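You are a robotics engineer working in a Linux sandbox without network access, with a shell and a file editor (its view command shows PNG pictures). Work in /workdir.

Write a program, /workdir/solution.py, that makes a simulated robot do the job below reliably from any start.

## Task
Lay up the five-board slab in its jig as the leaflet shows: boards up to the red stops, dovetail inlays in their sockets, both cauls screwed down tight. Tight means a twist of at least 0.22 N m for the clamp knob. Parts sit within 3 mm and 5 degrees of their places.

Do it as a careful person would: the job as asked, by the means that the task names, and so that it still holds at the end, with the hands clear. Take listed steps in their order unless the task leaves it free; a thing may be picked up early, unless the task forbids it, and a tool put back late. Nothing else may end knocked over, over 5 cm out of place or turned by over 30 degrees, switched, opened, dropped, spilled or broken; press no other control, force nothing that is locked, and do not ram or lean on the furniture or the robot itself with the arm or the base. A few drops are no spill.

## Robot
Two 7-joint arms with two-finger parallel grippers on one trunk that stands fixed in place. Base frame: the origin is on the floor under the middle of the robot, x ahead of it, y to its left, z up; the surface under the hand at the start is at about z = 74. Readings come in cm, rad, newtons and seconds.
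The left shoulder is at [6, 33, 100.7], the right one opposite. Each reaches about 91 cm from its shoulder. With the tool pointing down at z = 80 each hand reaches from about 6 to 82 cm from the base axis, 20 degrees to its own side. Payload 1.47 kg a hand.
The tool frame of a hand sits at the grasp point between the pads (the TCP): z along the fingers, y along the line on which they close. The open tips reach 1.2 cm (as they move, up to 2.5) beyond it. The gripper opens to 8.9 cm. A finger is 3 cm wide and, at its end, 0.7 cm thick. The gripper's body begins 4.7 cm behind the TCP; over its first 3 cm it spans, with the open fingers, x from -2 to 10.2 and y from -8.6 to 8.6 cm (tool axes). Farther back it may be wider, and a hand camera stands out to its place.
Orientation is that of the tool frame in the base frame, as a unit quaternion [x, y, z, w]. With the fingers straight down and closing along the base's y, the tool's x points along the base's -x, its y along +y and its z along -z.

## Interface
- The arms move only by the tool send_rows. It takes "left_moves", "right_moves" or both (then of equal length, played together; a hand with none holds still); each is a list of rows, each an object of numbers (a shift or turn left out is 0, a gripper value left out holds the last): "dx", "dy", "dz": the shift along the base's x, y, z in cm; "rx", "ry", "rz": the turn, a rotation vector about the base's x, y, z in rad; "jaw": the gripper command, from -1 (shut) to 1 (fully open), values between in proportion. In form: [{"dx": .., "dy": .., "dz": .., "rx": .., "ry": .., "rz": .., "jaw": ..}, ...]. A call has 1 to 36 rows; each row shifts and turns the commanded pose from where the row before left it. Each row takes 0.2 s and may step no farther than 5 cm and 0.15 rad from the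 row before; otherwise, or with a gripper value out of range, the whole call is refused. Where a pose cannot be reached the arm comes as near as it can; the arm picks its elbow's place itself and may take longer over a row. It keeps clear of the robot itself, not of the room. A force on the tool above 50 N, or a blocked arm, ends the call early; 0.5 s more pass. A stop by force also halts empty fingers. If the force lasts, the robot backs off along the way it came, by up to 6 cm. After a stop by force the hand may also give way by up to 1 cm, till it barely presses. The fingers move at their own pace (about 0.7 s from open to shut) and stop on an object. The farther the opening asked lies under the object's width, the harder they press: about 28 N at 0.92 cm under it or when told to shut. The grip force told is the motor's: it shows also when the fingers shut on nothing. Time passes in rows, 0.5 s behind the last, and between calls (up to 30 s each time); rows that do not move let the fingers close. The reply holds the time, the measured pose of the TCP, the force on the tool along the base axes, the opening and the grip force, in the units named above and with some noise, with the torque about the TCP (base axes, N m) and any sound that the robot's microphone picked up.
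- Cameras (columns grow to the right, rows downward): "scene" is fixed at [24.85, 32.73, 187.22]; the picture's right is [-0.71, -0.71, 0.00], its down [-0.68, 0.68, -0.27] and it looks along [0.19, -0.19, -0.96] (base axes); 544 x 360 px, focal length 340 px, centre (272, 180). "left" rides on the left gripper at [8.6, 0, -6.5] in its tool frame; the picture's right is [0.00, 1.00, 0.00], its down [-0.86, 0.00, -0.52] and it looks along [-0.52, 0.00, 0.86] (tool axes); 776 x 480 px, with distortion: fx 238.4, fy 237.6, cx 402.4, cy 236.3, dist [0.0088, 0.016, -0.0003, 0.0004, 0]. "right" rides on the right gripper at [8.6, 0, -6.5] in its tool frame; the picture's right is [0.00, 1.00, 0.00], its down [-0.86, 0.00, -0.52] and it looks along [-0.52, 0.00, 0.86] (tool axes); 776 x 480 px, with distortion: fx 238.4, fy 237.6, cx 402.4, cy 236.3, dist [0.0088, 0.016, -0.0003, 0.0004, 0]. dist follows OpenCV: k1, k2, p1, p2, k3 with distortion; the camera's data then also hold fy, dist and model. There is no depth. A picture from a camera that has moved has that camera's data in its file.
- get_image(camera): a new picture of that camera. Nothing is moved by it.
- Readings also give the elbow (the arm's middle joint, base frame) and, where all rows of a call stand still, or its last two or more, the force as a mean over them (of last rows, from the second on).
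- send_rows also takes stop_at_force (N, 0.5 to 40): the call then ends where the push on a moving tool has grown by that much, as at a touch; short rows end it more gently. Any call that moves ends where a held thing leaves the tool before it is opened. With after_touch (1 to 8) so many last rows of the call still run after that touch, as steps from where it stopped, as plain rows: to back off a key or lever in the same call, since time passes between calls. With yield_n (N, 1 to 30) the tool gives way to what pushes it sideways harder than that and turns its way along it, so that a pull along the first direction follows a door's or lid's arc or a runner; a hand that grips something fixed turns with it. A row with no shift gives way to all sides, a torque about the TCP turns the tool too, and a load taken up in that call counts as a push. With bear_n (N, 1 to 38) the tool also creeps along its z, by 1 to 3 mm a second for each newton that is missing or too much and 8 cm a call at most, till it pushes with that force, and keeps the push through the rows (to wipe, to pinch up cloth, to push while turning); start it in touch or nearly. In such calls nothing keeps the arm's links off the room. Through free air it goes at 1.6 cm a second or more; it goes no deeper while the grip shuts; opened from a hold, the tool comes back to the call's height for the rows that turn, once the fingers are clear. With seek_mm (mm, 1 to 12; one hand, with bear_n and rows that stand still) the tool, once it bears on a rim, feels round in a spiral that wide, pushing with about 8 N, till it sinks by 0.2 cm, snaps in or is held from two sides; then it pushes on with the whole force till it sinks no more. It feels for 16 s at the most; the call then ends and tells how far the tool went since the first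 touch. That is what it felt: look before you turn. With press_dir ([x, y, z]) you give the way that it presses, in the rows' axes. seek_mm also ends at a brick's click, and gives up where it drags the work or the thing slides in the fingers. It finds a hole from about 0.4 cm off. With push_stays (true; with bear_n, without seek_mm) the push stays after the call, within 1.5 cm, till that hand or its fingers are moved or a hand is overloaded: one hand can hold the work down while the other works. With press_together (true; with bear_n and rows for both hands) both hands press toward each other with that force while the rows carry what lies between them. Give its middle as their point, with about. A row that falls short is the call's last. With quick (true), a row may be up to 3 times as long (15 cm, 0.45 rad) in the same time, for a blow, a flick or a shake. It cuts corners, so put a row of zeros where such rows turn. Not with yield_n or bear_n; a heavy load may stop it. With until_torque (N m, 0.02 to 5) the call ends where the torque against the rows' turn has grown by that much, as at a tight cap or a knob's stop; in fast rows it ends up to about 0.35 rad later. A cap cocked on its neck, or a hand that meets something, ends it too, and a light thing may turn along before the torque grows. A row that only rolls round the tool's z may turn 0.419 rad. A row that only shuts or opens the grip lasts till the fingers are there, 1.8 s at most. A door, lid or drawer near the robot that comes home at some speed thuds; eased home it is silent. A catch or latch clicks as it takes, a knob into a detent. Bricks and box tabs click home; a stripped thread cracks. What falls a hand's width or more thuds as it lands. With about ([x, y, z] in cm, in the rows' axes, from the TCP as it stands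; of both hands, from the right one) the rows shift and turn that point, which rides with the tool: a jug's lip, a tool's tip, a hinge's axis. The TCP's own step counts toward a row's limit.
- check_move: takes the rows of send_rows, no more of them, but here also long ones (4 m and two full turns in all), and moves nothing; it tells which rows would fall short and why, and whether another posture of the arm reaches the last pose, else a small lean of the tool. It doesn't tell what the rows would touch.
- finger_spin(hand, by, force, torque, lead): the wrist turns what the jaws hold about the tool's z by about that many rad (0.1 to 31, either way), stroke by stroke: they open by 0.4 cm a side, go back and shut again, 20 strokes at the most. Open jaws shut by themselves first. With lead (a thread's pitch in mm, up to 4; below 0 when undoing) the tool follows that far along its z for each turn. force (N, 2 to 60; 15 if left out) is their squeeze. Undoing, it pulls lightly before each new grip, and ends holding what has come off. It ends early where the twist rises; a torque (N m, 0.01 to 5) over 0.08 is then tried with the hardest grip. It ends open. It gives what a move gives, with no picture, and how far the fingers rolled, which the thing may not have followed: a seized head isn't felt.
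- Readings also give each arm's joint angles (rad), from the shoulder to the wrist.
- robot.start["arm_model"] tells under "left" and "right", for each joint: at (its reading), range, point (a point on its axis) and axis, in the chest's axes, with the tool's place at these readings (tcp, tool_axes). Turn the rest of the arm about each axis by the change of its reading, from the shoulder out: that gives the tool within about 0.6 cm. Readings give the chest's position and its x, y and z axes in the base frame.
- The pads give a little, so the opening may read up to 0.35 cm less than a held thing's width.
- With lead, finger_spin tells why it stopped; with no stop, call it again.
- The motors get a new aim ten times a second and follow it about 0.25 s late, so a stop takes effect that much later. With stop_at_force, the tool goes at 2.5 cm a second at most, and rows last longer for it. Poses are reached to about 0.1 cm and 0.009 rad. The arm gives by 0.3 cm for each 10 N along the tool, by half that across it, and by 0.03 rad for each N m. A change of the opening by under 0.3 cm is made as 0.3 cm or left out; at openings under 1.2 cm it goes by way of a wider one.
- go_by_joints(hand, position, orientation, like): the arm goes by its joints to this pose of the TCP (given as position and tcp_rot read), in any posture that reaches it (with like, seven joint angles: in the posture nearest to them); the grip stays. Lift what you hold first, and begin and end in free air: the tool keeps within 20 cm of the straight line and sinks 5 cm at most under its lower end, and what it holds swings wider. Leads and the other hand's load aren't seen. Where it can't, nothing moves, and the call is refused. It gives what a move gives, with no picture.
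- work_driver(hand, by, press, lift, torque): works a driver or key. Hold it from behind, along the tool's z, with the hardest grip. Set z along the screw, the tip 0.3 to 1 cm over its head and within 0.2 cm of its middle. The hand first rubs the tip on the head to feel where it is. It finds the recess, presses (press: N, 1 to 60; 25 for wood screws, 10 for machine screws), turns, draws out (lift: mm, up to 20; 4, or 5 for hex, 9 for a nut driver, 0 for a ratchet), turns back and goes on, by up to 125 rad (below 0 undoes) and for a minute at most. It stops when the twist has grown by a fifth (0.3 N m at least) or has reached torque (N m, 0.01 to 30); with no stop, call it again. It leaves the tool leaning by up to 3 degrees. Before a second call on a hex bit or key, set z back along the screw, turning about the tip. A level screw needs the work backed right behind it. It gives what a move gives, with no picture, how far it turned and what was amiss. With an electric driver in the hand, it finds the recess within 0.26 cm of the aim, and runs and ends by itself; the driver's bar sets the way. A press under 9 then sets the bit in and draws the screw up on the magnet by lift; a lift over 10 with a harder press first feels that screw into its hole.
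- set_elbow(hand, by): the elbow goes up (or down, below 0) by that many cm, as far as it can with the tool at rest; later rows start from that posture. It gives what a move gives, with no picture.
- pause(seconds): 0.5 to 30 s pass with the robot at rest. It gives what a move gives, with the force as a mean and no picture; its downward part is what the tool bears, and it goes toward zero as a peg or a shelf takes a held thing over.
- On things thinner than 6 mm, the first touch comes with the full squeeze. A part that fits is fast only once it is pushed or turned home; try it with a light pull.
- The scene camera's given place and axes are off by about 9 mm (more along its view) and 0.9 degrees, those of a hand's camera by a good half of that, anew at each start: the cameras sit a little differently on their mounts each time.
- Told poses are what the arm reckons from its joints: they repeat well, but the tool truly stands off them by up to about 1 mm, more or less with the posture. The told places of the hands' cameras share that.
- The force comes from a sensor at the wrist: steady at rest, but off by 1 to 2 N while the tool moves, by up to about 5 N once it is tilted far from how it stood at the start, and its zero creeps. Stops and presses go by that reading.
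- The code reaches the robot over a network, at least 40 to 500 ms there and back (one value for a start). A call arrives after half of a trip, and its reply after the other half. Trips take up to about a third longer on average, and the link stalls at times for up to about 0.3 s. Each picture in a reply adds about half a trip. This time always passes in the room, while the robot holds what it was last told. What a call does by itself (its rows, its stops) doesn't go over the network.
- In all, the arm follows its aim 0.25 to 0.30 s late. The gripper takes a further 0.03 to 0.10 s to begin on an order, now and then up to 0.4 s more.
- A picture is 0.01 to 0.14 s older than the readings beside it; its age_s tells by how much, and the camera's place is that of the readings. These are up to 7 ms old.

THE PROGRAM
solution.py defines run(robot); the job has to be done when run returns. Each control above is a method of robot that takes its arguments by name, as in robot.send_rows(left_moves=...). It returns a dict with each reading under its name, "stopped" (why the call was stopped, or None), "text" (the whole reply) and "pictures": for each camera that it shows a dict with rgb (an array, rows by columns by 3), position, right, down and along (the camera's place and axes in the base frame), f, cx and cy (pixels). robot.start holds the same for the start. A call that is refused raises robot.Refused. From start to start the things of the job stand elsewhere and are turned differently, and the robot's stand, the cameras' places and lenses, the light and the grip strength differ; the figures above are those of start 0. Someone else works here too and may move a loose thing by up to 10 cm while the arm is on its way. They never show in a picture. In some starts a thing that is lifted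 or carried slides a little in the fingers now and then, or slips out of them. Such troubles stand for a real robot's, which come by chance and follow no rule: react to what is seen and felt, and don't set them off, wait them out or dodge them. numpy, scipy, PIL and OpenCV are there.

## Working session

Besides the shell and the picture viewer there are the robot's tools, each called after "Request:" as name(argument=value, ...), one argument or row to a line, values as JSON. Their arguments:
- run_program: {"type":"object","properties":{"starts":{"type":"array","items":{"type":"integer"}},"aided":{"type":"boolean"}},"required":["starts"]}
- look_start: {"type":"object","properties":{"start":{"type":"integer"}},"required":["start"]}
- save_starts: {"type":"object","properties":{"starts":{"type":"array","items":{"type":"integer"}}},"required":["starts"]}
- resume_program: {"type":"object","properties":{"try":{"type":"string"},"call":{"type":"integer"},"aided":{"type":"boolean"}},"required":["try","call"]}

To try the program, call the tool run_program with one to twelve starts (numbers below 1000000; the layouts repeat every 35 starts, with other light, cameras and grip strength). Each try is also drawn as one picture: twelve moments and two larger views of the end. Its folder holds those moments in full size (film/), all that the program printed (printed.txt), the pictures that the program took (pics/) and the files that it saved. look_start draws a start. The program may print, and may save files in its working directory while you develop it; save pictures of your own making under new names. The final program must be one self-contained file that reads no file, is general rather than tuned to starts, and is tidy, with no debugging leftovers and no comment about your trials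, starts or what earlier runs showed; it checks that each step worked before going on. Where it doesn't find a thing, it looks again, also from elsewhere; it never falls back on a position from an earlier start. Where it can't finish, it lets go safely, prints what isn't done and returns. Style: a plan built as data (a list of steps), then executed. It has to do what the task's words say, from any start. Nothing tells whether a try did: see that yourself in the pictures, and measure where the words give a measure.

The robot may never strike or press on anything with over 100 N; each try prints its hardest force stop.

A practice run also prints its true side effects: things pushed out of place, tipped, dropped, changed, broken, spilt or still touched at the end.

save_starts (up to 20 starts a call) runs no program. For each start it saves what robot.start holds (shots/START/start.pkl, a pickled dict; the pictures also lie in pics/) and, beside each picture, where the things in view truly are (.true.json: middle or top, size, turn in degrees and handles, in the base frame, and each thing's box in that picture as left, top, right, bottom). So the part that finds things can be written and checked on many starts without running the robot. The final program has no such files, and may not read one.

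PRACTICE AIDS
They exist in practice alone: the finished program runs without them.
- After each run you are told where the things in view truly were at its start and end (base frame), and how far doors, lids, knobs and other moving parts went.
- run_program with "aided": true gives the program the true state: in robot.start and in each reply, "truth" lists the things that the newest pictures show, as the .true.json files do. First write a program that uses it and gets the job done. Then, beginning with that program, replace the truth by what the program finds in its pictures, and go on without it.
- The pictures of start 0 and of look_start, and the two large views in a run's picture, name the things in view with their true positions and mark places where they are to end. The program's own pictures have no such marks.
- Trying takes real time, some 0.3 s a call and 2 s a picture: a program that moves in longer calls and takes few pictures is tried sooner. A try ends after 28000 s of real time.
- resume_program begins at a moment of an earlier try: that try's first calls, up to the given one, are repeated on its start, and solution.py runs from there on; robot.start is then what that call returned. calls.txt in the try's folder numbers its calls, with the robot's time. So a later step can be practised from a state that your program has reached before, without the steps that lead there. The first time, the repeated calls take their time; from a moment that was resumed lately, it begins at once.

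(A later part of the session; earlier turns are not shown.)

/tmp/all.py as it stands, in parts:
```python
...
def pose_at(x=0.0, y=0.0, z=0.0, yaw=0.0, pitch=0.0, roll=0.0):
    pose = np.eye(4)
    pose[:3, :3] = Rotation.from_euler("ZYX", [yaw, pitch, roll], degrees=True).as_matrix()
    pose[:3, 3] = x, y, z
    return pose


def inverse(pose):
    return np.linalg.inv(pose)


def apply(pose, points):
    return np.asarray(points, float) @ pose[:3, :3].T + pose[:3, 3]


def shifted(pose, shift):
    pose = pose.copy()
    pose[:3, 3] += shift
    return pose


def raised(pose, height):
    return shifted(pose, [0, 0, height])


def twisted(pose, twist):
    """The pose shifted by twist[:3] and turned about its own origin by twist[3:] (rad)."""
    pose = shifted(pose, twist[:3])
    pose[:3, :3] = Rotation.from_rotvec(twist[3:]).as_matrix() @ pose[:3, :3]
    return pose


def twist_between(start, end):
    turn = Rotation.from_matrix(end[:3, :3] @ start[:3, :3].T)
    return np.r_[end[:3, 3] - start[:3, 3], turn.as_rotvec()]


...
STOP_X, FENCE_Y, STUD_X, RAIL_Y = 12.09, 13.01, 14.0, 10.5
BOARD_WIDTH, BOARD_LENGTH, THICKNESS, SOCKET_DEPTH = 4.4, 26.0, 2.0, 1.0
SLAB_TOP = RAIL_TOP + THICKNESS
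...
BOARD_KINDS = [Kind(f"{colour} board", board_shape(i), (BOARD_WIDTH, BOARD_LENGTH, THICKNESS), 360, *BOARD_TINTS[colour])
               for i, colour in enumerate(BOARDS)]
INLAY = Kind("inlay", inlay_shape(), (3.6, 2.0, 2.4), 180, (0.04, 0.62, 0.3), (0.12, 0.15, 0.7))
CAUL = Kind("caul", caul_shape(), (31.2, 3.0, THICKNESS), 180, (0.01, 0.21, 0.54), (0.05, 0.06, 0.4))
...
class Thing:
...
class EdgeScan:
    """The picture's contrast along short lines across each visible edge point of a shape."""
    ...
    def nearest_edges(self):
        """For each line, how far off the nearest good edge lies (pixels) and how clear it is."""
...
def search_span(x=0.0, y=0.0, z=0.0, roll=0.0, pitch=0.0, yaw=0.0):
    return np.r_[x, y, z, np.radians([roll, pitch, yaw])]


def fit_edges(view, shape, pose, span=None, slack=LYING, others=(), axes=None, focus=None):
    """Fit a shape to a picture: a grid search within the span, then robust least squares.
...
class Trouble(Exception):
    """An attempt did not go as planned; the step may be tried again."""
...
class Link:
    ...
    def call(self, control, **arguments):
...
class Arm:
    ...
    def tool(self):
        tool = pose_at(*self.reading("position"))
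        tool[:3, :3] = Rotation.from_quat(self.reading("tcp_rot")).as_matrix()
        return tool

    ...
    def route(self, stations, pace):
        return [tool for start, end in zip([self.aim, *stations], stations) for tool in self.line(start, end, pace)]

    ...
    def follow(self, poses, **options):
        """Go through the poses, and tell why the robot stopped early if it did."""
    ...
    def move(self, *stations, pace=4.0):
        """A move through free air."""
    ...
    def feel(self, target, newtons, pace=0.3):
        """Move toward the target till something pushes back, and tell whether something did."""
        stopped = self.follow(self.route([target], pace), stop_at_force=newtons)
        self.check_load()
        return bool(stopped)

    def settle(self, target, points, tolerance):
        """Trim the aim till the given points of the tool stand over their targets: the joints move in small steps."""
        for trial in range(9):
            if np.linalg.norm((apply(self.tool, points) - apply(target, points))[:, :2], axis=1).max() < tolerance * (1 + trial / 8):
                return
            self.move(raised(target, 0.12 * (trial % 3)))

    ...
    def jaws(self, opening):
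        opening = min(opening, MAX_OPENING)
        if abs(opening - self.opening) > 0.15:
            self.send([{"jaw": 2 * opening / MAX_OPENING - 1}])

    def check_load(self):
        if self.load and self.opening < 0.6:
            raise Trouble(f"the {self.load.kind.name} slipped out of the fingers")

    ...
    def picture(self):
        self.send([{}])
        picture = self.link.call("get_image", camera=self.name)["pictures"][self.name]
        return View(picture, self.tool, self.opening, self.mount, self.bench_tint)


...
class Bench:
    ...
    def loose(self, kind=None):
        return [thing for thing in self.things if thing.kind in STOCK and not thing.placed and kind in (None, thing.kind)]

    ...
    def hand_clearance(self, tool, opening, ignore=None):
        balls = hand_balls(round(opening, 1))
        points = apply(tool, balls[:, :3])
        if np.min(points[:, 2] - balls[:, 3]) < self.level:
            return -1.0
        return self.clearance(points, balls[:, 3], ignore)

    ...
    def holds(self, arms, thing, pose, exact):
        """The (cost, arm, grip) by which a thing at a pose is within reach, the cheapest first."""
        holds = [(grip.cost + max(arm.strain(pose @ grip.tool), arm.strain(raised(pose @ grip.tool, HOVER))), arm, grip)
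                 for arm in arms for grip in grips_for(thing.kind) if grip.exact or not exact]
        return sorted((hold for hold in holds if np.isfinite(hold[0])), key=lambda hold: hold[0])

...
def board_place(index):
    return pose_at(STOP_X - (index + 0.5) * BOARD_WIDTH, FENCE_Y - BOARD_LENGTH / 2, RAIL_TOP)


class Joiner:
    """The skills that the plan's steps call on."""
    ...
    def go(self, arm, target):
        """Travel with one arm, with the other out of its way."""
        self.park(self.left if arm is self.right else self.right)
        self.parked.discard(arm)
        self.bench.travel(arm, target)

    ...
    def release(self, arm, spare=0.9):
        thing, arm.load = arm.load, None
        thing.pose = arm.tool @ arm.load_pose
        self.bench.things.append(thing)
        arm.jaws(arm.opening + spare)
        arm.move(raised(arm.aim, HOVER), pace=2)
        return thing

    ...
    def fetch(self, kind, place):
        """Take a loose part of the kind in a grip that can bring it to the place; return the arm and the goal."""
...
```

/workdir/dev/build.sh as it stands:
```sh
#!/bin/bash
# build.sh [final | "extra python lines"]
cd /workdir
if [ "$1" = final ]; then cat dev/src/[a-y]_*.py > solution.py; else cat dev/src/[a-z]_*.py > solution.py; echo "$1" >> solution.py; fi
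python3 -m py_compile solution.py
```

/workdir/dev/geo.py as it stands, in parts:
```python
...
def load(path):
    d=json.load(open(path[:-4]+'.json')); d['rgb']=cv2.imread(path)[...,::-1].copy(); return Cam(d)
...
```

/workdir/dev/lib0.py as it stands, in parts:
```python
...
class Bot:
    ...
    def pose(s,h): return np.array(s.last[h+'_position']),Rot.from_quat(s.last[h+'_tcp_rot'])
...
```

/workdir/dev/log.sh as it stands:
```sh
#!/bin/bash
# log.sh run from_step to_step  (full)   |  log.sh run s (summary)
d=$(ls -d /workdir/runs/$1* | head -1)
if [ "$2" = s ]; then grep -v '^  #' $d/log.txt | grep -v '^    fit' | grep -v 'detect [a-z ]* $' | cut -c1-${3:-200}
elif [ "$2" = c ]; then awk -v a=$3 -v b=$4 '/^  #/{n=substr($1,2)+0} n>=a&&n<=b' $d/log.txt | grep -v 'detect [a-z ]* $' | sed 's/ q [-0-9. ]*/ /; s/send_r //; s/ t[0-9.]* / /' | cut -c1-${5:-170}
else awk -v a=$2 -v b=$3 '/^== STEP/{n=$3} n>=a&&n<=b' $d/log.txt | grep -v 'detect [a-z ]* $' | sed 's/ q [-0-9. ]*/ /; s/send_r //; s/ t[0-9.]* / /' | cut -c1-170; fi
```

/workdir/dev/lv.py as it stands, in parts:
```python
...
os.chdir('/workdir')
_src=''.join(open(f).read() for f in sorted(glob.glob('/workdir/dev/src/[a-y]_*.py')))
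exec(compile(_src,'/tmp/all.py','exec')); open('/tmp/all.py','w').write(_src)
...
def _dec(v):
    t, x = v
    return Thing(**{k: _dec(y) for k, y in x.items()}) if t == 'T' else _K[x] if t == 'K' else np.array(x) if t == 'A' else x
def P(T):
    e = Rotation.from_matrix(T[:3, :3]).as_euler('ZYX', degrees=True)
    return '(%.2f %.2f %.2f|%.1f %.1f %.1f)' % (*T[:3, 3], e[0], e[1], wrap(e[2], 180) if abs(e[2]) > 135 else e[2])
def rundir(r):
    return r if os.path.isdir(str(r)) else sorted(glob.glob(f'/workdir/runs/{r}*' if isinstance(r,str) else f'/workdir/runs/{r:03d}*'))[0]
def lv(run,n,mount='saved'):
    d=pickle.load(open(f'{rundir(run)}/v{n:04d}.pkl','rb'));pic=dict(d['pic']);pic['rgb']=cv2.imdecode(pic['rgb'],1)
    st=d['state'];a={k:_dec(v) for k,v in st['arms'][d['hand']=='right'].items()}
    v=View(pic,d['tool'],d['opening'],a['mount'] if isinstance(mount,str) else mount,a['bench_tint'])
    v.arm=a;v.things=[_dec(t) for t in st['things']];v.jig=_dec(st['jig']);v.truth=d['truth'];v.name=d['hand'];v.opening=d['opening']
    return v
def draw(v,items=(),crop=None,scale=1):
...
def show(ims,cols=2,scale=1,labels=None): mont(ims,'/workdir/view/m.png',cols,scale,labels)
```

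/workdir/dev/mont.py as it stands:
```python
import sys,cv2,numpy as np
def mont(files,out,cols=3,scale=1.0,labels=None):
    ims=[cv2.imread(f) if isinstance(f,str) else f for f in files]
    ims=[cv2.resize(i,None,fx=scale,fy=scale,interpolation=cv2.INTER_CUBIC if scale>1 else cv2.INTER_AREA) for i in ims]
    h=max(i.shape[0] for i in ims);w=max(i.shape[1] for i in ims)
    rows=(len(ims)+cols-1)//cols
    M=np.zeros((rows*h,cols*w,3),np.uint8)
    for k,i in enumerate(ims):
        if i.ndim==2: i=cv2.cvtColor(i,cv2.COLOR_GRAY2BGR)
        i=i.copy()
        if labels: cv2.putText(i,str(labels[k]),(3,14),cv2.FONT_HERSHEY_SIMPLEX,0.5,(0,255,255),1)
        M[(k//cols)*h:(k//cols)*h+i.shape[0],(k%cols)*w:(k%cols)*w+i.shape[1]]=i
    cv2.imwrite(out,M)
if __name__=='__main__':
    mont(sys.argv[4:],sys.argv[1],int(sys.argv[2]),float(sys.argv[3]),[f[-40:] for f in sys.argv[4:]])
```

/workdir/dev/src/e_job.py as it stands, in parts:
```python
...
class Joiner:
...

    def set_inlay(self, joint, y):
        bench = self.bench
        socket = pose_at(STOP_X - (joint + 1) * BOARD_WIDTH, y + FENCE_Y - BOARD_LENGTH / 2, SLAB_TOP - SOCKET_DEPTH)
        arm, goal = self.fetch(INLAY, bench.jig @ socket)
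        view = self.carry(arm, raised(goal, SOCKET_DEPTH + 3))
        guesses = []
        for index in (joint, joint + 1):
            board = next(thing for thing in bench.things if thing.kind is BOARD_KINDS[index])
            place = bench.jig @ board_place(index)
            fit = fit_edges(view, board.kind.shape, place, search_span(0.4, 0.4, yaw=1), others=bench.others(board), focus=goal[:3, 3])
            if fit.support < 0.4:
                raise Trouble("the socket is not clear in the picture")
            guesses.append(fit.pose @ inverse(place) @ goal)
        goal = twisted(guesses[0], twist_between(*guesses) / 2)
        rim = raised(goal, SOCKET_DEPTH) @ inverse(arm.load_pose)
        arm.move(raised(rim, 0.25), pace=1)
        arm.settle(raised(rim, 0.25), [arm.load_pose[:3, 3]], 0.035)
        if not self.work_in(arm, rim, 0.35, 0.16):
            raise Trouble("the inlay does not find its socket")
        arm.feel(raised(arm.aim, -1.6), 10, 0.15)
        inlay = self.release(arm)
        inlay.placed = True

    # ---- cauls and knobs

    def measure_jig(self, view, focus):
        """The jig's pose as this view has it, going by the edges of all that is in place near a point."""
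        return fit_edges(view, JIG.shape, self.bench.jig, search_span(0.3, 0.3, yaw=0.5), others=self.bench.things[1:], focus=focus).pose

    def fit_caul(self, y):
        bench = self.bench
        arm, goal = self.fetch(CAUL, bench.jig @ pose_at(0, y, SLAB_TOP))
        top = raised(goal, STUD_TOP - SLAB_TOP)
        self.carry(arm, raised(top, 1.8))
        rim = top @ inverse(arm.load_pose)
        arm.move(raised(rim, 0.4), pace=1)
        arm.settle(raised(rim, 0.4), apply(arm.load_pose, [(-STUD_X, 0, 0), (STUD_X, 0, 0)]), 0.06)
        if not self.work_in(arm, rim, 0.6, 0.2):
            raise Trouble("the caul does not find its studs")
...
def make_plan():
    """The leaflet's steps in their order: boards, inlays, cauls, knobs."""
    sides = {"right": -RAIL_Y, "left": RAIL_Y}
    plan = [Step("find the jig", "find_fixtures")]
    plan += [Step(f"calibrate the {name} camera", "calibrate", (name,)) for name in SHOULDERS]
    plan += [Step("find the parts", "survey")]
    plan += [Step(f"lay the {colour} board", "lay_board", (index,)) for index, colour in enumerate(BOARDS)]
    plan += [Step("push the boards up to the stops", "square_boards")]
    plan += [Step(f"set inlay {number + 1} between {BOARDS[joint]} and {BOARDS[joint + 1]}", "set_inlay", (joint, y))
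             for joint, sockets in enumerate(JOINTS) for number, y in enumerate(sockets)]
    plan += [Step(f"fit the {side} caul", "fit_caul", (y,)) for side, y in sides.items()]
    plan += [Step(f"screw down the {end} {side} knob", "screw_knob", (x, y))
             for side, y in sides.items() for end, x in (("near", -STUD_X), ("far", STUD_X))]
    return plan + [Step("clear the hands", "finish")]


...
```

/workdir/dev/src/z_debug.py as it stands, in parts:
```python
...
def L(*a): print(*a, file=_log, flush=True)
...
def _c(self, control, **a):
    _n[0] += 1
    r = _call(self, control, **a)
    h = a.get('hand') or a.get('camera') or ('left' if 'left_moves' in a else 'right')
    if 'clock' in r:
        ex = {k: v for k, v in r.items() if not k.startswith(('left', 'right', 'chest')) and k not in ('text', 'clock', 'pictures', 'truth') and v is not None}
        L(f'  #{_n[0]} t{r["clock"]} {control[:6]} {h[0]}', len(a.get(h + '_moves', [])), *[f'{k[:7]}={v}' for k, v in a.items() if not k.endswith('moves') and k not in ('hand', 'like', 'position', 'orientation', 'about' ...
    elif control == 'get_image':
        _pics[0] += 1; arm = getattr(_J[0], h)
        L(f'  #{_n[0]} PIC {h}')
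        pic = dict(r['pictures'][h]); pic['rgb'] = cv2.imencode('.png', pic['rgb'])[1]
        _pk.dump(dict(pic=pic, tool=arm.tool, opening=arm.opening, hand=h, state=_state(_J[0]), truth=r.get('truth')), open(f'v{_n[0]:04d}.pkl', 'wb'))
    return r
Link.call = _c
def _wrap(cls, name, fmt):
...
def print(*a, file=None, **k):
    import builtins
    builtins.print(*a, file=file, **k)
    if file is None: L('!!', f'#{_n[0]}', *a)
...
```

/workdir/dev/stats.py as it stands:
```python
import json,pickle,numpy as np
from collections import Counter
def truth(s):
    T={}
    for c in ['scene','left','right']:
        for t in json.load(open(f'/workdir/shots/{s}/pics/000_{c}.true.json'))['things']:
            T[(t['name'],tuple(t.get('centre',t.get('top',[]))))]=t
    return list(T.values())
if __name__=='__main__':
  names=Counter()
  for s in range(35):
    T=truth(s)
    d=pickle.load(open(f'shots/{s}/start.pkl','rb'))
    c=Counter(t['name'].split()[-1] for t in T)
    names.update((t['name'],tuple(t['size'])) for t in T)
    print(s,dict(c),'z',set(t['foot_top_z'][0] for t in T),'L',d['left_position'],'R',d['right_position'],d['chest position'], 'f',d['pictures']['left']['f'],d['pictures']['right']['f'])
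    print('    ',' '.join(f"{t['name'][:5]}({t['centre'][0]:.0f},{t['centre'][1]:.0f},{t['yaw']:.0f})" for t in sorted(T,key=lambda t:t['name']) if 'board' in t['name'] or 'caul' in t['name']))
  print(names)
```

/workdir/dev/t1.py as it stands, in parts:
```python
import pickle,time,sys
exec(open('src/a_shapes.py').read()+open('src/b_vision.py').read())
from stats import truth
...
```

View /workdir/view/m.png

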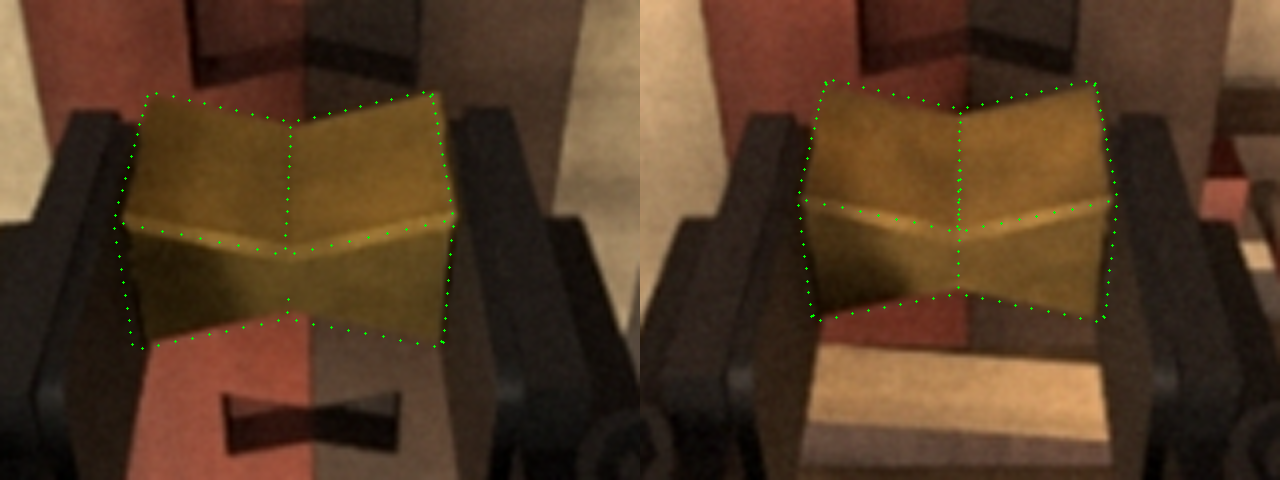

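```bash
cd /workdir; cat > dev/ed.py <<'E'
import re
def sub(f,a,b,n=1):
    p='/workdir/dev/src/'+{'a':'a_shapes','b':'b_vision','c':'c_arm','d':'d_bench','e':'e_job','z':'z_debug'}.get(f,f)+'.py';s=open(p).read()
    assert s.count(a)>=1 and (n==0 or s.count(a)==n),(s.count(a),a); open(p,'w').write(s.replace(a,b))
def fn(f,name,new):
    """replace a whole def (method or function)"""
    p='/workdir/dev/src/'+{'a':'a_shapes','b':'b_vision','c':'c_arm','d':'d_bench','e':'e_job','z':'z_debug'}.get(f,f)+'.py';L=open(p).read().split('\n')
    idx=[i for i,l in enumerate(L) if re.match(r'\s*def '+name+r'\(',l)];assert len(idx)==1,(name,idx);i=idx[0]
    ind=len(L[i])-len(L[i].lstrip());j=i+1
    while j<len(L) and (not L[j].strip() or len(L[j])-len(L[j].lstrip())>ind): j+=1
    k=j
    while not L[k-1].strip(): k-=1
    L[i:k if new.strip() else j]=new.strip('\n').split('\n') if new.strip() else [];open(p,'w').write('\n'.join(L))
E
cat > /tmp/e.py <<'E'
exec(open('/workdir/dev/ed.py').read())
fn('e','work_in','''
    def work_in(self, arm, rim, depth, radius):
        """Lower the load past a rim by the depth, feeling round if it catches; tell whether it went in."""
        for trial in range(12):
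            over = shifted(rim, radius * np.sqrt(trial / 11) * np.array([np.cos(2.4 * trial), np.sin(2.4 * trial), 0]))
            arm.move(raised(over, 0.2), pace=1)
            arm.settle(raised(over, 0.2), [arm.load_pose[:3, 3]], 0.035)
            arm.follow(arm.route([raised(arm.aim, over[2, 3] - depth - arm.aim[2, 3])], 0.2))
            arm.check_load()
            if rim[2, 3] - arm.tool[2, 3] > 0.6 * depth:
                return True
            arm.move(raised(arm.aim, depth + 0.2))
        return False
''')
fn('e','set_inlay','''
    def set_inlay(self, joint, y):
        """Stand an inlay on the slab to see it and its socket in one picture, then lift it across and push it home."""
        bench = self.bench
        socket = pose_at(STOP_X - (joint + 1) * BOARD_WIDTH, y + FENCE_Y - BOARD_LENGTH / 2, SLAB_TOP - SOCKET_DEPTH)
        arm, goal = self.fetch(INLAY, bench.jig @ socket)
        beside = shifted(goal, bench.jig[:3, :3] @ [0, np.copysign(9.5, y) - y, SOCKET_DEPTH])
        target = beside @ inverse(arm.load_pose)
        self.go(arm, raised(target, 2.5))
        arm.feel(raised(target, -0.4), 3)
        arm.jaws(arm.opening + 0.8)
        arm.move(target)
        arm.jaws(0)
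        view = arm.picture()
        view.hand_margin = -0.25
        fit = fit_edges(view, INLAY.shape, beside, search_span(0.3, 0.9))
        if fit.support < 0.45:
            raise Trouble("the inlay does not stand in the fingers")
        arm.load_pose = inverse(arm.tool) @ shifted(beside, fit.pose[:3, 3] - beside[:3, 3])
        view.hand_margin = 0.15
        guesses = []
        for index in (joint, joint + 1):
            board = next(thing for thing in bench.things if thing.kind is BOARD_KINDS[index])
            place = bench.jig @ board_place(index)
            others = [*bench.others(board), Thing(INLAY, fit.pose)]
            found = fit_edges(view, board.kind.shape, place, search_span(0.4, 0.4, yaw=1), others=others, focus=goal[:3, 3])
            if found.support < 0.4:
                raise Trouble("the socket is not clear in the picture")
            guesses.append(found.pose @ inverse(place) @ goal)
        goal = twisted(guesses[0], twist_between(*guesses) / 2)
        rim = raised(goal, SOCKET_DEPTH) @ inverse(arm.load_pose)
        arm.move(raised(arm.aim, 0.7), raised(rim, 0.7), pace=1.5)
        if not self.work_in(arm, rim, 0.3, 0.16):
            raise Trouble("the inlay does not find its socket")
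        arm.feel(raised(arm.aim, -1.4), 10, 0.15)
        inlay = self.release(arm)
        inlay.placed = True
''')
sub('z',"""    elif control == 'get_image':""","""        arm = getattr(_J[0], h)
        if arm.load and r.get('truth'):
            k = arm.load.kind; c = apply(arm.tool @ arm.load_pose, [0, 0, k.size[2] / 2])
            t = min(r['truth'], key=lambda t: np.linalg.norm(t['centre'] - c)); d = (t['centre'] - c) @ arm.tool[:3, :3]
            if np.linalg.norm(d) < 6 and (np.linalg.norm(d) > 0.25 or t['tilt'] > 2): L('    TRUE load off (tool axes)', d, 'tilt', t['tilt'], 'yaw', t['yaw'], t['name'])
    elif control == 'get_image':""")
sub('z',"""if not k.startswith(('left', 'right', 'chest'))""","""if not k.startswith(('left', 'right', 'chest', 'stopped '))""")
E
python3 /tmp/e.py; cat > dev/res.sh <<'E'
#!/bin/bash
# res.sh run step [extra]: build for resuming
d=$(ls -d /workdir/runs/$1* | head -1); f=$d/state$2.txt
/workdir/dev/build.sh "RESUME=$(cat $f)
$3"; python3 -c "
import numpy as np
print('$d', 'call', eval(open('$f').read())['n'])"
E
chmod +x dev/res.sh; dev/res.sh 009 10; sed -n '199,201p' runs/009_start0/calls.txt | cut -c1-100
```

```text
/workdir/runs/009_start0 call 200
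199 393.0 s send_rows
200 393.1 s get_image
201 397.7 s send_rows
```

Request:
resume_program(
  try="009_start0",
  call=200,
  aided=true,
)

```text
start 0: the program ran to its end; ended at 794 s after 260 calls; force stops 0; side effects: none; picture: runs/010_start0/film.png
truly, at the start (base frame, cm): grey slab board middle [45.8, 38.3, 75.0], turned -95.0 degrees; dovetail inlay middle [36.9, -47.8, 75.2], turned -168.0 degrees; dovetail inlay middle [31.8, -22.6, 75.2], turned -141.0 degrees; pink slab board middle [60.9, 38.3, 75.0], turned -93.0 degrees; dovetail inlay middle [72.0, -15.4, 75.2], turned -31.0 degrees; dovetail inlay middle [65.5, -34.0, 75.2], turned 158.0 degrees; cream slab board middle [30.0, 38.7, 75.0], turned -97.0 degrees; dovetail inlay middle [54.8, -24.9, 75.2], turned 22.0 degrees; red slab board middle [53.2, 41.5, 75.0], turned 91.0 degrees; dovetail inlay middle [57.3, -30.7, 75.2], turned 9.0 degrees; dovetail inlay middle [46.6, -24.0, 75.2], turned 69.0 degrees; brown slab board middle [38.0, 39.3, 75.0], turned -92.0 degrees; clamping caul middle [48.0, -7.8, 75.0], turned -96.0 degrees; clamping caul middle [45.5, -15.7, 75.0], turned -90.0 degrees; clamp knob middle [33.7, -28.9, 75.0], turned -156.0 degrees; clamp knob middle [49.5, -39.2, 75.0], turned 98.0 degrees
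truly, at the end (base frame, cm): grey slab board middle [37.8, 9.9, 78.0], turned -90.0 degrees; dovetail inlay middle [48.7, 8.5, 79.2], turned -90.0 degrees; dovetail inlay middle [53.1, 14.3, 79.2], turned -91.0 degrees; pink slab board middle [42.2, 9.9, 78.0], turned -90.0 degrees; dovetail inlay middle [40.0, 6.9, 79.2], turned 90.0 degrees; dovetail inlay middle [40.0, 16.0, 79.2], turned -90.0 degrees; cream slab board middle [46.5, 9.9, 78.0], turned -90.0 degrees; dovetail inlay middle [44.3, 3.7, 79.2], turned 90.0 degrees; red slab board middle [51.0, 9.9, 78.0], turned -90.0 degrees; dovetail inlay middle [44.4, 11.9, 79.2], turned 90.0 degrees; dovetail inlay middle [53.2, 4.7, 79.2], turned 89.0 degrees; brown slab board middle [55.4, 9.8, 78.0], turned -90.0 degrees; clamping caul middle [48.0, -7.8, 75.0], turned -96.0 degrees; clamping caul middle [45.4, -0.5, 80.0], turned -90.0 degrees; clamp knob middle [33.7, -28.9, 75.0], turned -156.0 degrees; clamp knob middle [49.5, -39.2, 75.0], turned 98.0 degrees
fit the left caul: no way to grip the caul
```

```bash
cd /workdir; ls runs | tail -2; dev/log.sh 010 10 11; dev/log.sh 010 s | tail -30
```

```text
009_start0
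010_start0
== STEP 10 set inlay 1 between brown and red after call 200 cpu 1
  #201 l 15 (25.13 -27.83 82.56|39.2 0.0 -0.4) F [-0.6, -0.1, -0.5] Tz 0.02 w 8.88 
  #202 l 1 (25.13 -27.80 82.59|39.2 0.0 -0.4) F [-0.4, -0.14, -0.38] Tz 0.02 w 8.88 
  #203 PIC left
  #204 l 1 (25.13 -27.81 82.59|39.2 0.0 -0.4) F [-0.36, -0.12, -0.45] Tz 0.02 w 5.6 
  #205 l 5 (31.92 -22.56 82.06|39.2 0.1 0.0) F [-0.2, -0.4, -0.5] Tz 0.0 w 5.6 
  #206 l 12 stop_at=5 (31.84 -22.59 77.59|39.2 0.0 0.0) F [-0.2, -0.1, -0.3] Tz 0.01 w 5.6 
  #207 l 1 (31.85 -22.60 77.61|39.2 0.0 0.0) F [-0.49, -0.1, -0.24] Tz 0.01 w 3.6 
  #208 l 5 (31.89 -22.63 82.03|39.2 0.0 0.0) F [-0.3, 0.0, -0.3] Tz 0.01 w 3.6 
 > pick left inlay (31.86 -22.61 74.00|129.2 0.0 -0.0) grip (0.00 0.00 3.60|-90.0 0.0 0.0) exact True load (0.00 0.01 3.61|-90.0 -0.0 -0.0)
  #209 l 26 (53.05 19.57 85.03|89.8 -0.1 -0.2) F [-0.4, -0.3, -0.2] Tz 0.0 w 3.6 
  #210 l 12 stop_at=3 (53.05 19.50 82.56|89.8 -0.1 -0.2) F [-0.4, -0.3, -0.4] Tz 0.01 w 3.6 {'stopped': "stopped in row 12 (left hand): touch"}
  #211 l 1 (53.16 19.60 82.56|89.8 0.2 0.1) F [-0.35, -0.14, -0.19] Tz 0.0 w 4.4 
  #212 l 1 (53.22 19.67 82.56|89.8 0.2 0.1) F [-0.3, -0.2, -0.3] Tz 0.01 w 4.4 
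    TRUE load off (tool axes) [-0.16 -0.22 -0.05] tilt 0 yaw -90.0 dovetail inlay
  #213 l 1 (53.23 19.67 82.57|89.8 0.2 0.1) F [-0.45, -0.18, -0.25] Tz 0.01 w 3.6 
  #214 l 1 (53.23 19.67 82.57|89.8 0.2 0.1) F [-0.48, -0.19, -0.23] Tz 0.01 w 3.6 
  #215 PIC left
    fit set_inlay seen 1.00 sup 0.51 [ 0.13  0.03 -0.  ] [-0.   0.   0.8]
    fit set_inlay seen 0.51 sup 0.59 [ 0.12 -0.07  0.  ] [ 0.  0. -0.]
    fit set_inlay seen 0.48 sup 0.63 [ 0.14 -0.1   0.  ] [-0.   0.   0.4]
  #216 l 7 (53.27 14.44 83.28|90.3 0.2 0.1) F [-0.4, -0.1, -0.5] Tz 0.0 w 3.6 
  #217 l 1 (53.20 14.54 82.72|90.3 0.2 0.1) F [-0.3, 0.1, -0.2] Tz 0.0 w 3.6 
  #218 l 1 (53.19 14.53 82.75|90.3 0.2 0.1) F [-0.2, -0.1, -0.3] Tz 0.0 w 3.6 
  #219 l 1 (53.26 14.43 82.87|89.8 0.2 0.1) F [-0.6, 0.0, -0.6] Tz -0.01 w 3.6 
  #220 l 1 (53.26 14.44 83.05|89.8 0.2 0.1) F [-0.2, -0.3, -0.5] Tz 0.0 w 3.6 
  #221 l 1 (53.20 14.53 82.83|89.8 0.2 0.1) F [-0.5, -0.1, -0.3] Tz 0.0 w 3.6 
  #222 l 1 (53.20 14.53 82.90|89.8 0.2 0.1) F [-0.5, -0.4, -0.5] Tz 0.01 w 3.6 
  #223 l 1 (53.20 14.51 83.02|90.3 0.2 0.1) F [-0.4, -0.2, -0.5] Tz 0.0 w 3.6 
  #224 l 6 (53.18 14.52 82.25|90.3 0.2 0.1) F [0.4, 0.8, 0.3] Tz 0.0 w 3.6 
  #225 l 12 stop_at=10 (53.20 14.42 81.59|90.3 0.2 0.1) F [-0.4, 0.1, 0.1] Tz 0.01 w 3.6 {'stopped': "stopped in row 11 (left hand): touch"}
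  #226 l 1 (53.20 14.42 81.59|90.3 0.2 0.1) F [-0.47, -0.02, -0.22] Tz 0.0 w 4.48 
  #227 l 5 (53.25 14.42 86.13|90.3 0.2 0.1) F [-0.5, 0.1, -0.5] Tz 0.01 w 4.48 
 > release inlay in jig (7.80 4.29 3.97|-179.5 -0.0 -0.0)
== STEP 11 set inlay 2 between brown and red after call 227 cpu 1
  #228 l 15 (39.94 58.07 101.99|89.8 0.2 0.2) F [-0.4, -0.2, -0.3] Tz 0.0 w 4.48 
  #229 r 11 (43.40 -31.98 82.71|70.0 0.0 0.2) F [0.0, 0.2, 0.1] Tz 0.02 w 8.88 
  #230 r 1 (43.41 -32.03 82.74|70.0 -0.1 -0.1) F [0.28, 0.23, 0.01] Tz 0.02 w 8.88 
  #231 PIC right
  #232 r 1 (43.42 -32.03 82.74|70.0 -0.1 -0.1) F [0.29, 0.24, 0.02] Tz 0.02 w 5.6 
  #233 r 5 (46.59 -24.03 82.13|69.5 0.0 0.0) F [0.4, 0.4, -0.4] Tz 0.01 w 5.6 
  #234 r 13 stop_at=5 (46.57 -24.06 77.58|69.5 -0.1 -0.1) F [0.2, 0.3, -0.1] Tz 0.01 w 5.6 
  #235 r 1 (46.58 -24.06 77.60|69.5 -0.1 -0.1) F [0.27, 0.15, -0.1] Tz 0.0 w 3.6 
  #236 r 5 (46.54 -24.07 82.13|69.5 -0.1 -0.1) F [0.4, 0.5, -0.4] Tz 0.0 w 3.6 
 > pick right inlay (46.55 -23.99 73.99|-20.7 0.0 -0.0) grip (0.00 0.00 3.60|90.0 0.0 0.0) exact True load (0.05 -0.05 3.61|90.2 -0.1 -0.1)
  #237 r 18 (53.21 0.45 85.09|90.3 -0.2 -0.0) F [0.1, 0.5, -0.2] Tz 0.0 w 3.6 
  #238 r 12 stop_at=3 (53.18 0.45 82.60|90.3 -0.2 -0.0) F [0.5, 0.2, 0.3] Tz 0.01 w 3.6 {'stopped': "stopped in row 12 (right hand): touch"}
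  #239 r 1 (53.17 0.44 82.58|90.1 -0.2 -0.0) F [0.45, 0.3, -0.05] Tz 0.01 w 4.4 
  #240 r 1 (53.10 0.54 82.56|90.1 -0.2 -0.0) F [0.3, 0.3, 0.0] Tz 0.01 w 4.4 
  #241 r 1 (53.10 0.52 82.56|89.8 -0.2 0.0) F [0.44, 0.26, -0.21] Tz 0.01 w 3.6 
  #242 r 1 (53.10 0.52 82.56|89.8 -0.2 0.0) F [0.46, 0.25, -0.29] Tz 0.01 w 3.6 
  #243 PIC right
    fit set_inlay seen 1.00 sup 0.56 [-0.02  0.16 -0.  ] [-0.   0.  -0.4]
    fit set_inlay seen 0.43 sup 0.82 [-0.01 -0.05  0.01] [-0. -0.  0.]
    fit set_inlay seen 0.50 sup 0.80 [ 0.01 -0.07 -0.01] [0. 0. 0.]
  #244 r 6 (53.15 4.61 83.20|89.8 -0.2 0.0) F [0.2, 0.5, -0.4] Tz 0.0 w 3.6 
    TRUE load off (tool axes) [-0.19  0.08  0.19] tilt 0 yaw 90.0 dovetail inlay
  #245 r 1 (53.06 4.67 82.77|89.8 -0.2 0.0) F [0.8, 0.4, -0.1] Tz 0.01 w 3.6 
  #246 r 1 (53.11 4.58 82.77|89.8 -0.2 0.0) F [1.0, 0.5, 0.0] Tz 0.01 w 3.6 
    TRUE load off (tool axes) [-0.16  0.12  0.16] tilt 0 yaw 90.0 dovetail inlay
  #247 r 5 (53.09 4.59 82.17|89.8 -0.2 0.1) F [0.2, 1.1, -0.8] Tz 0.0 w 3.6 
    TRUE load off (tool axes) [-0.17  0.15  0.16] tilt 0 yaw 90.0 dovetail inlay
  #248 r 12 stop_at=10 (53.15 4.59 81.80|89.9 -0.2 0.1) F [0.4, 0.5, 0.1] Tz 0.01 w 3.6 {'stopped': "stopped in row 10 (right hand): touch"}
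    TRUE load off (tool axes) [-0.18  0.09  0.19] tilt 0 yaw 90.0 dovetail inlay
  #249 r 1 (53.15 4.60 81.79|89.9 -0.2 0.1) F [0.32, 0.32, -0.13] Tz 0.01 w 4.48 
  #250 r 5 (53.07 4.53 86.26|89.9 -0.2 0.0) F [0.2, 0.3, -0.4] Tz 0.0 w 4.48 
 > release inlay in jig (7.71 -5.25 4.19|0.1 0.1 0.1)
 > pick right inlay (36.80 -47.75 74.00|102.2 0.0 0.0) grip (0.00 0.00 3.60|-90.0 0.0 0.0) exact True load (0.06 -0.03 3.54|-90.0 -0.0 -0.1)
 > release inlay in jig (3.29 -1.36 3.94|180.0 -0.2 0.0)
== STEP 13 set inlay 1 between cream and pink after call 302 cpu 2
 > pick right inlay (57.19 -30.70 73.99|98.4 -0.0 0.0) grip (0.00 0.00 3.60|-90.0 0.0 0.0) exact True load (0.05 -0.02 3.66|-90.1 0.4 0.1)
 > release inlay in jig (-1.12 2.08 3.97|179.8 0.1 0.1)
== STEP 14 set inlay 2 between cream and pink after call 325 cpu 3
 > pick right inlay (54.71 -24.91 73.99|111.4 0.0 0.0) grip (0.00 0.00 3.60|-90.0 0.0 0.0) exact True load (-0.01 -0.09 3.63|-89.8 0.2 0.1)
    TRUE load off (tool axes) [-0.11  0.24 -0.01] tilt 0 yaw 90.0 dovetail inlay
 > release inlay in jig (-1.14 -6.23 3.94|179.6 -0.0 -0.0)
== STEP 15 set inlay 1 between pink and grey after call 354 cpu 3
 > pick right inlay (65.42 -33.95 74.00|68.0 -0.0 -0.0) grip (0.00 0.00 3.60|-90.0 0.0 0.0) exact True load (0.05 -0.09 3.61|-89.8 0.2 0.1)
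 > release inlay in jig (-5.51 6.01 3.96|-179.9 -0.0 -0.2)
== STEP 16 set inlay 2 between pink and grey after call 378 cpu 4
 > pick right inlay (71.93 -15.40 73.99|59.2 -0.0 0.0) grip (0.00 0.00 3.60|-90.0 0.0 0.0) exact True load (-0.01 -0.11 3.57|-90.0 0.0 -0.1)
    TRUE load off (tool axes) [0.03 0.18 0.33] tilt 0 yaw 90.0 dovetail inlay
    TRUE load off (tool axes) [0.11 0.18 0.34] tilt 0 yaw 90.0 dovetail inlay
    TRUE load off (tool axes) [0.11 0.19 0.34] tilt 0 yaw 90.0 dovetail inlay
    TRUE load off (tool axes) [-0.16  0.18 -0.06] tilt 0 yaw 90.0 dovetail inlay
    TRUE load off (tool axes) [-0.13  0.21 -0.06] tilt 0 yaw 90.0 dovetail inlay
    TRUE load off (tool axes) [-0.2   0.17 -0.07] tilt 0 yaw 90.0 dovetail inlay
    TRUE load off (tool axes) [-0.16  0.21 -0.05] tilt 0 yaw 90.0 dovetail inlay
    TRUE load off (tool axes) [-0.18  0.21 -0.07] tilt 0 yaw 90.0 dovetail inlay
 > release inlay in jig (-5.57 -3.01 3.93|179.5 0.0 -0.0)
== STEP 17 fit the right caul after call 437 cpu 4
 > pick left caul (45.54 -15.70 74.02|0.2 0.0 -0.0) grip (5.70 0.00 2.74|0.0 0.0 0.0) exact True load (-5.72 0.10 2.68|-0.2 -0.1 -0.2)
 > inspect_load (-5.74 0.02 2.59|-0.3 -0.1 -0.2)
 > release caul in jig (0.02 -10.58 5.09|0.0 -0.1 0.1)
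== STEP 18 fit the left caul after call 460 cpu 5
!! #460 fit the left caul: no way to grip the caul
real 329 s, cpu 5, pics 16
```

```bash
cd /workdir; cat >> dev/lv.py <<'E'
class _R:
    class Refused(Exception): pass
    def __init__(s,n=0): s.start=pickle.load(open(f'/workdir/shots/{n}/start.pkl','rb'))
def joiner(run,step):
    s=eval(open(f'{rundir(run)}/state{step}.txt').read()) if not isinstance(run,dict) else run
    j=Joiner(_R());j.bench.jig = _dec(s['jig']); j.bench.things = [_dec(t) for t in s['things']]; j.parked = {getattr(j, n) for n in s['parked']}
    for a, d in zip(j.arms, s['arms']):
        for k, v in d.items(): setattr(a, k, _dec(v))
    return j
def pics(run): return [int(os.path.basename(f)[1:5]) for f in sorted(glob.glob(rundir(run)+'/v*.pkl'))]
E
cat > /tmp/a.py <<'E'
exec(open('/workdir/dev/lv.py').read())
j=joiner(10,18);b=j.bench
for t in b.things: print(t.kind.name,P(inverse(b.jig)@t.pose),t.placed,end='; ')
c=b.loose(CAUL)[0];goal=b.jig@pose_at(0,10.5,SLAB_TOP)
for cost,arm,g in b.holds(j.arms,c,c.pose,True)[:4]:
    print(arm.name,P(g.tool),[round(b.hand_clearance(raised(c.pose@g.tool,l),3.8,c),2) for l in (0,2,4.5)],b.hand_clearance(goal@g.tool,3.8,c))
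ims=[]
for n in pics(10):
    v=lv(10,n)
    if v.arm['load'] is None or v.arm['load'].kind is not INLAY: continue
    v.hand_margin=-.25
    lp=v.tool@v.arm['load_pose'];lp[2,3]=v.jig[2,3]+SLAB_TOP
    s=EdgeScan(v,INLAY.shape,lp,(),np.zeros((1,6)));o,cl=s.nearest_edges()
    loc=apply(inverse(v.tool),s.points)-apply(inverse(v.tool),lp[:3,3]);jx=s.jacobian[:,:3]@v.tool[:3,0];cr=abs(INLAY.shape.tangents[s.chosen,0])>.7
    print(n,v.name,[round(float(np.median((o/jx)[m&cr])),3) for m in (loc[:,2]>-.1,(loc[:,2]<-2.3)&(loc[:,0]>0),(loc[:,2]<-2.3)&(loc[:,0]<0))])
    ims.append(draw(v,[(INLAY.shape,lp)]+[(t.kind.shape,t.pose) for t in v.things if t.kind in BOARD_KINDS],(330,150,480,345),3.3))
show(ims[:3],3,1)
E
OMP_NUM_THREADS=1 python3 /tmp/a.py; grep 'fit set_inlay' runs/010*/log.txt
```

```text
jig (0.00 0.00 0.00|0.0 0.0 0.0) False; leaflet (23.38 12.90 -0.01|-3.1 0.0 -0.0) False; caul (2.62 -17.81 0.01|-5.9 0.0 0.0) False; knob (10.41 -50.16 -0.00|15.8 0.0 -0.0) False; knob (-11.63 -38.88 0.01|1.6 0.0 -0.0) False; knob (6.96 -41.05 -0.00|36.1 0.0 0.0) False; knob (4.09 -49.19 -0.00|31.0 0.0 -0.0) False; brown board (9.87 0.01 2.95|-0.0 -0.0 -0.0) True; red board (5.45 0.02 2.95|0.0 -0.0 -0.0) True; cream board (1.08 0.00 2.96|0.0 -0.0 -0.0) True; pink board (-3.28 -0.00 2.95|0.1 -0.0 -0.0) True; grey board (-7.70 0.01 2.95|-0.1 0.0 0.0) True; inlay (7.80 4.29 3.97|-179.5 -0.0 -0.0) True; inlay (7.71 -5.25 4.19|0.1 0.1 0.1) True; inlay (3.29 -1.36 3.94|180.0 -0.2 0.0) True; inlay (-1.12 2.08 3.97|179.8 0.1 0.1) True; inlay (-1.14 -6.23 3.94|179.6 -0.0 -0.0) True; inlay (-5.51 6.01 3.96|-179.9 -0.0 -0.2) True; inlay (-5.57 -3.01 3.93|179.5 0.0 -0.0) True; caul (0.02 -10.58 5.09|0.0 -0.1 0.1) True; left (5.70 0.00 2.74|0.0 0.0 0.0) [np.float64(-0.14), np.float64(0.82),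 np.float64(2.19)] 0.2922232181635894
right (5.70 0.00 2.74|0.0 0.0 0.0) [np.float64(-0.14), np.float64(0.82), np.float64(2.19)] 0.2922232181635894
left (-5.70 0.00 2.74|180.0 0.0 0.0) [np.float64(-0.72), np.float64(0.29), np.float64(1.04)] 0.28615897375575117
right (-5.70 0.00 2.74|180.0 0.0 0.0) [np.float64(-0.72), np.float64(0.29), np.float64(1.04)] 0.28615897375575117
215 left [-0.059, -0.093, -0.101]
243 right [-0.072, -0.07, 0.112]
266 right [-0.104, 0.059, 0.065]
318 right [-0.111, 0.082, 0.077]
341 right [0.056, -0.028, -0.03]
370 right [0.106, 0.089, 0.046]
394 right [-0.052, -0.065, 0.04]
    fit set_inlay seen 1.00 sup 0.51 [ 0.13  0.03 -0.  ] [-0.   0.   0.8]
    fit set_inlay seen 0.51 sup 0.59 [ 0.12 -0.07  0.  ] [ 0.  0. -0.]
    fit set_inlay seen 0.48 sup 0.63 [ 0.14 -0.1   0.  ] [-0.   0.   0.4]
    fit set_inlay seen 1.00 sup 0.56 [-0.02  0.16 -0.  ] [-0.   0.  -0.4]
    fit set_inlay seen 0.43 sup 0.82 [-0.01 -0.05  0.01] [-0. -0.  0.]
    fit set_inlay seen 0.50 sup 0.80 [ 0.01 -0.07 -0.01] [0. 0. 0.]
    fit set_inlay seen 1.00 sup 0.60 [ 0.01  0.06 -0.  ] [ 0. -0. -0.]
    fit set_inlay seen 0.44 sup 0.92 [ 0.01 -0.19 -0.  ] [ 0.  0. -0.]
    fit set_inlay seen 0.47 sup 0.91 [ 0.04 -0.   -0.01] [ 0. -0.  0.]
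    fit set_inlay seen 1.00 sup 0.53 [-0.04  0.16 -0.  ] [ 0.   0.  -0.2]
    fit set_inlay seen 0.38 sup 0.96 [-0.03 -0.09 -0.01] [ 0.  -0.  -0.1]
    fit set_inlay seen 0.40 sup 0.95 [-0.02  0.   -0.  ] [ 0.  -0.  -0.2]
    fit set_inlay seen 1.00 sup 0.57 [ 0.12 -0.05 -0.  ] [-0.  0. -0.]
    fit set_inlay seen 0.44 sup 0.87 [ 0.01 -0.13 -0.02] [ 0.   0.  -0.2]
    fit set_inlay seen 0.45 sup 0.93 [ 0.03 -0.07 -0.  ] [ 0.   0.  -0.1]
    fit set_inlay seen 1.00 sup 0.56 [ 0.01  0.25 -0.  ] [-0.  -0.   0.3]
    fit set_inlay seen 0.45 sup 0.90 [-0.02 -0.1  -0.01] [-0.  -0.  -0.2]
    fit set_inlay seen 0.55 sup 0.84 [ 0.01 -0.02 -0.  ] [ 0.   0.  -0.1]
    fit set_inlay seen 1.00 sup 0.55 [0.01 0.14 0.  ] [ 0.   0.  -1.1]
    fit set_inlay seen 0.42 sup 0.79 [ 0.03 -0.09 -0.  ] [ 0.   0.  -0.2]
    fit set_inlay seen 0.46 sup 0.86 [ 0.04 -0.09  0.  ] [ 0.   0.  -0.3]
```

View /workdir/view/m.png

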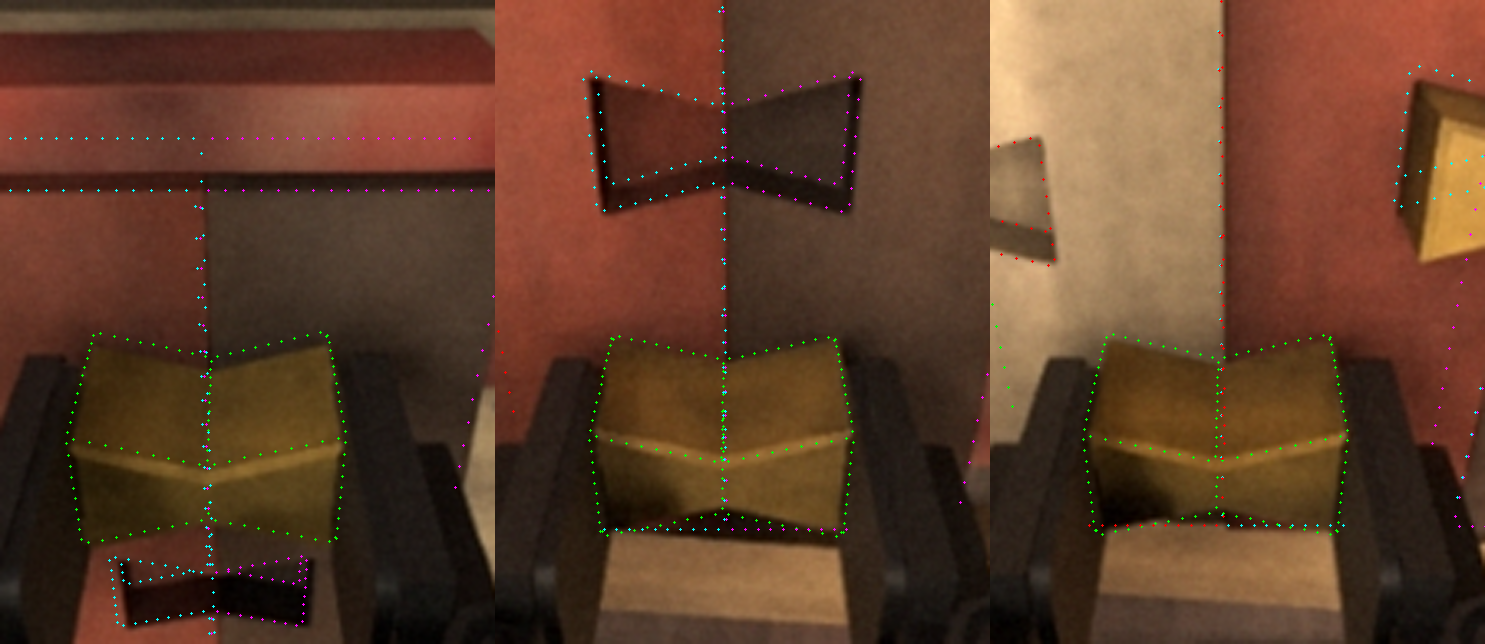

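```bash
cd /workdir; cat > /tmp/e.py <<'E'
exec(open('/workdir/dev/ed.py').read())
sub('e','sides = {"right": -RAIL_Y, "left": RAIL_Y}','sides = {"left": RAIL_Y, "right": -RAIL_Y}')
sub('e','''[arm.load_pose[:3, 3]], 0.035)
        raise KeyboardInterrupt''','''[arm.load_pose[:3, 3]], 0.035)
        arm.picture()
        L('rim', P(rim))
        arm.feel(raised(rim, -1.5), 3, 0.15)
        arm.picture()
        for i in range(8):
            r = self.link.call("finger_spin", hand=arm.name, by=6.28 if i < 2 else 31, force=15, torque=0.3, lead=1.25)
            L(r['text'][-600:] if i == 0 else '', [t for t in r['truth'] if 'knob' in t['name'] and t['centre'][2] > 77])
            if r['stopped']: break
        arm.picture()
        raise KeyboardInterrupt''')
E
python3 /tmp/e.py; dev/res.sh 010 17; wc -l runs/010*/calls.txt; tail -1 runs/010*/calls.txt
```

```text
/workdir/runs/010_start0 call 437
460 runs/010_start0/calls.txt
460 794.3 s send_rows
```

Request:
resume_program(
  try="010_start0",
  call=437,
  aided=true,
)

```text
start 0: the program ran to its end; ended at 777 s after 10 calls; force stops 0; side effects: none; picture: runs/011_start0/film.png
truly, at the start (base frame, cm): grey slab board middle [45.8, 38.3, 75.0], turned -95.0 degrees; dovetail inlay middle [36.9, -47.8, 75.2], turned -168.0 degrees; dovetail inlay middle [31.8, -22.6, 75.2], turned -141.0 degrees; pink slab board middle [60.9, 38.3, 75.0], turned -93.0 degrees; dovetail inlay middle [72.0, -15.4, 75.2], turned -31.0 degrees; dovetail inlay middle [65.5, -34.0, 75.2], turned 158.0 degrees; cream slab board middle [30.0, 38.7, 75.0], turned -97.0 degrees; dovetail inlay middle [54.8, -24.9, 75.2], turned 22.0 degrees; red slab board middle [53.2, 41.5, 75.0], turned 91.0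 degrees; dovetail inlay middle [57.3, -30.7, 75.2], turned 9.0 degrees; dovetail inlay middle [46.6, -24.0, 75.2], turned 69.0 degrees; brown slab board middle [38.0, 39.3, 75.0], turned -92.0 degrees; clamping caul middle [48.0, -7.8, 75.0], turned -96.0 degrees; clamping caul middle [45.5, -15.7, 75.0], turned -90.0 degrees; clamp knob middle [33.7, -28.9, 75.0], turned -156.0 degrees; clamp knob middle [49.5, -39.2, 75.0], turned 98.0 degrees
truly, at the end (base frame, cm): grey slab board middle [37.7, 10.0, 78.0], turned -90.0 degrees; dovetail inlay middle [48.8, 8.0, 79.8], turned -91.0 degrees; dovetail inlay middle [53.1, 14.2, 79.2], turned -89.0 degrees; pink slab board middle [42.1, 10.0, 78.0], turned -90.0 degrees; dovetail inlay middle [72.0, -15.4, 75.2], turned -31.0 degrees; dovetail inlay middle [39.9, 16.4, 79.8], turned -90.0 degrees; cream slab board middle [46.6, 9.9, 78.0], turned -90.0 degrees; dovetail inlay middle [54.8, -24.9, 75.2], turned 22.0 degrees; red slab board middle [51.0, 9.8, 78.0], turned -90.0 degrees; dovetail inlay middle [44.4, 11.5, 79.8], turned 88.0 degrees; dovetail inlay middle [53.2, 4.6, 79.2], turned 91.0 degrees; brown slab board middle [55.4, 9.9, 78.0], turned -90.0 degrees; clamping caul middle [48.0, -7.8, 75.0], turned -96.0 degrees; clamping caul middle [45.7, -15.6, 75.0], turned -90.0 degrees; clamp knob middle [33.7, -28.9, 75.0], turned -156.0 degrees; clamp knob middle [49.5, -39.2, 75.0], turned 98.0 degrees
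fit the left caul: stopped in row 5 (left hand): the held thing left the tool; the commanded pose is now the measured one
```

```bash
cd /workdir; dev/log.sh 011 s | head -20; dev/log.sh 011 19 19 | tail -32; grep -A1 finger runs/011*/log.txt | cut -c100-600
```

```text
== STEP 17 fit the left caul after call 437 cpu 1
 > detect inlay (54.82 -24.92 74.00|111.7 -0.0 0.0)0.90
    TRUE load off (tool axes) [ 0.17 -0.05  4.43] tilt 0 yaw -90.0 clamping caul
!! #447 fit the left caul: stopped in row 5 (left hand): the held thing left the tool; the commanded pose is now the measured one
real 14 s, cpu 1, pics 1
```

```bash
cd /workdir; dev/res.sh 009 10 "RESUME['step']=17"
```

```text
/workdir/runs/009_start0 call 200
```

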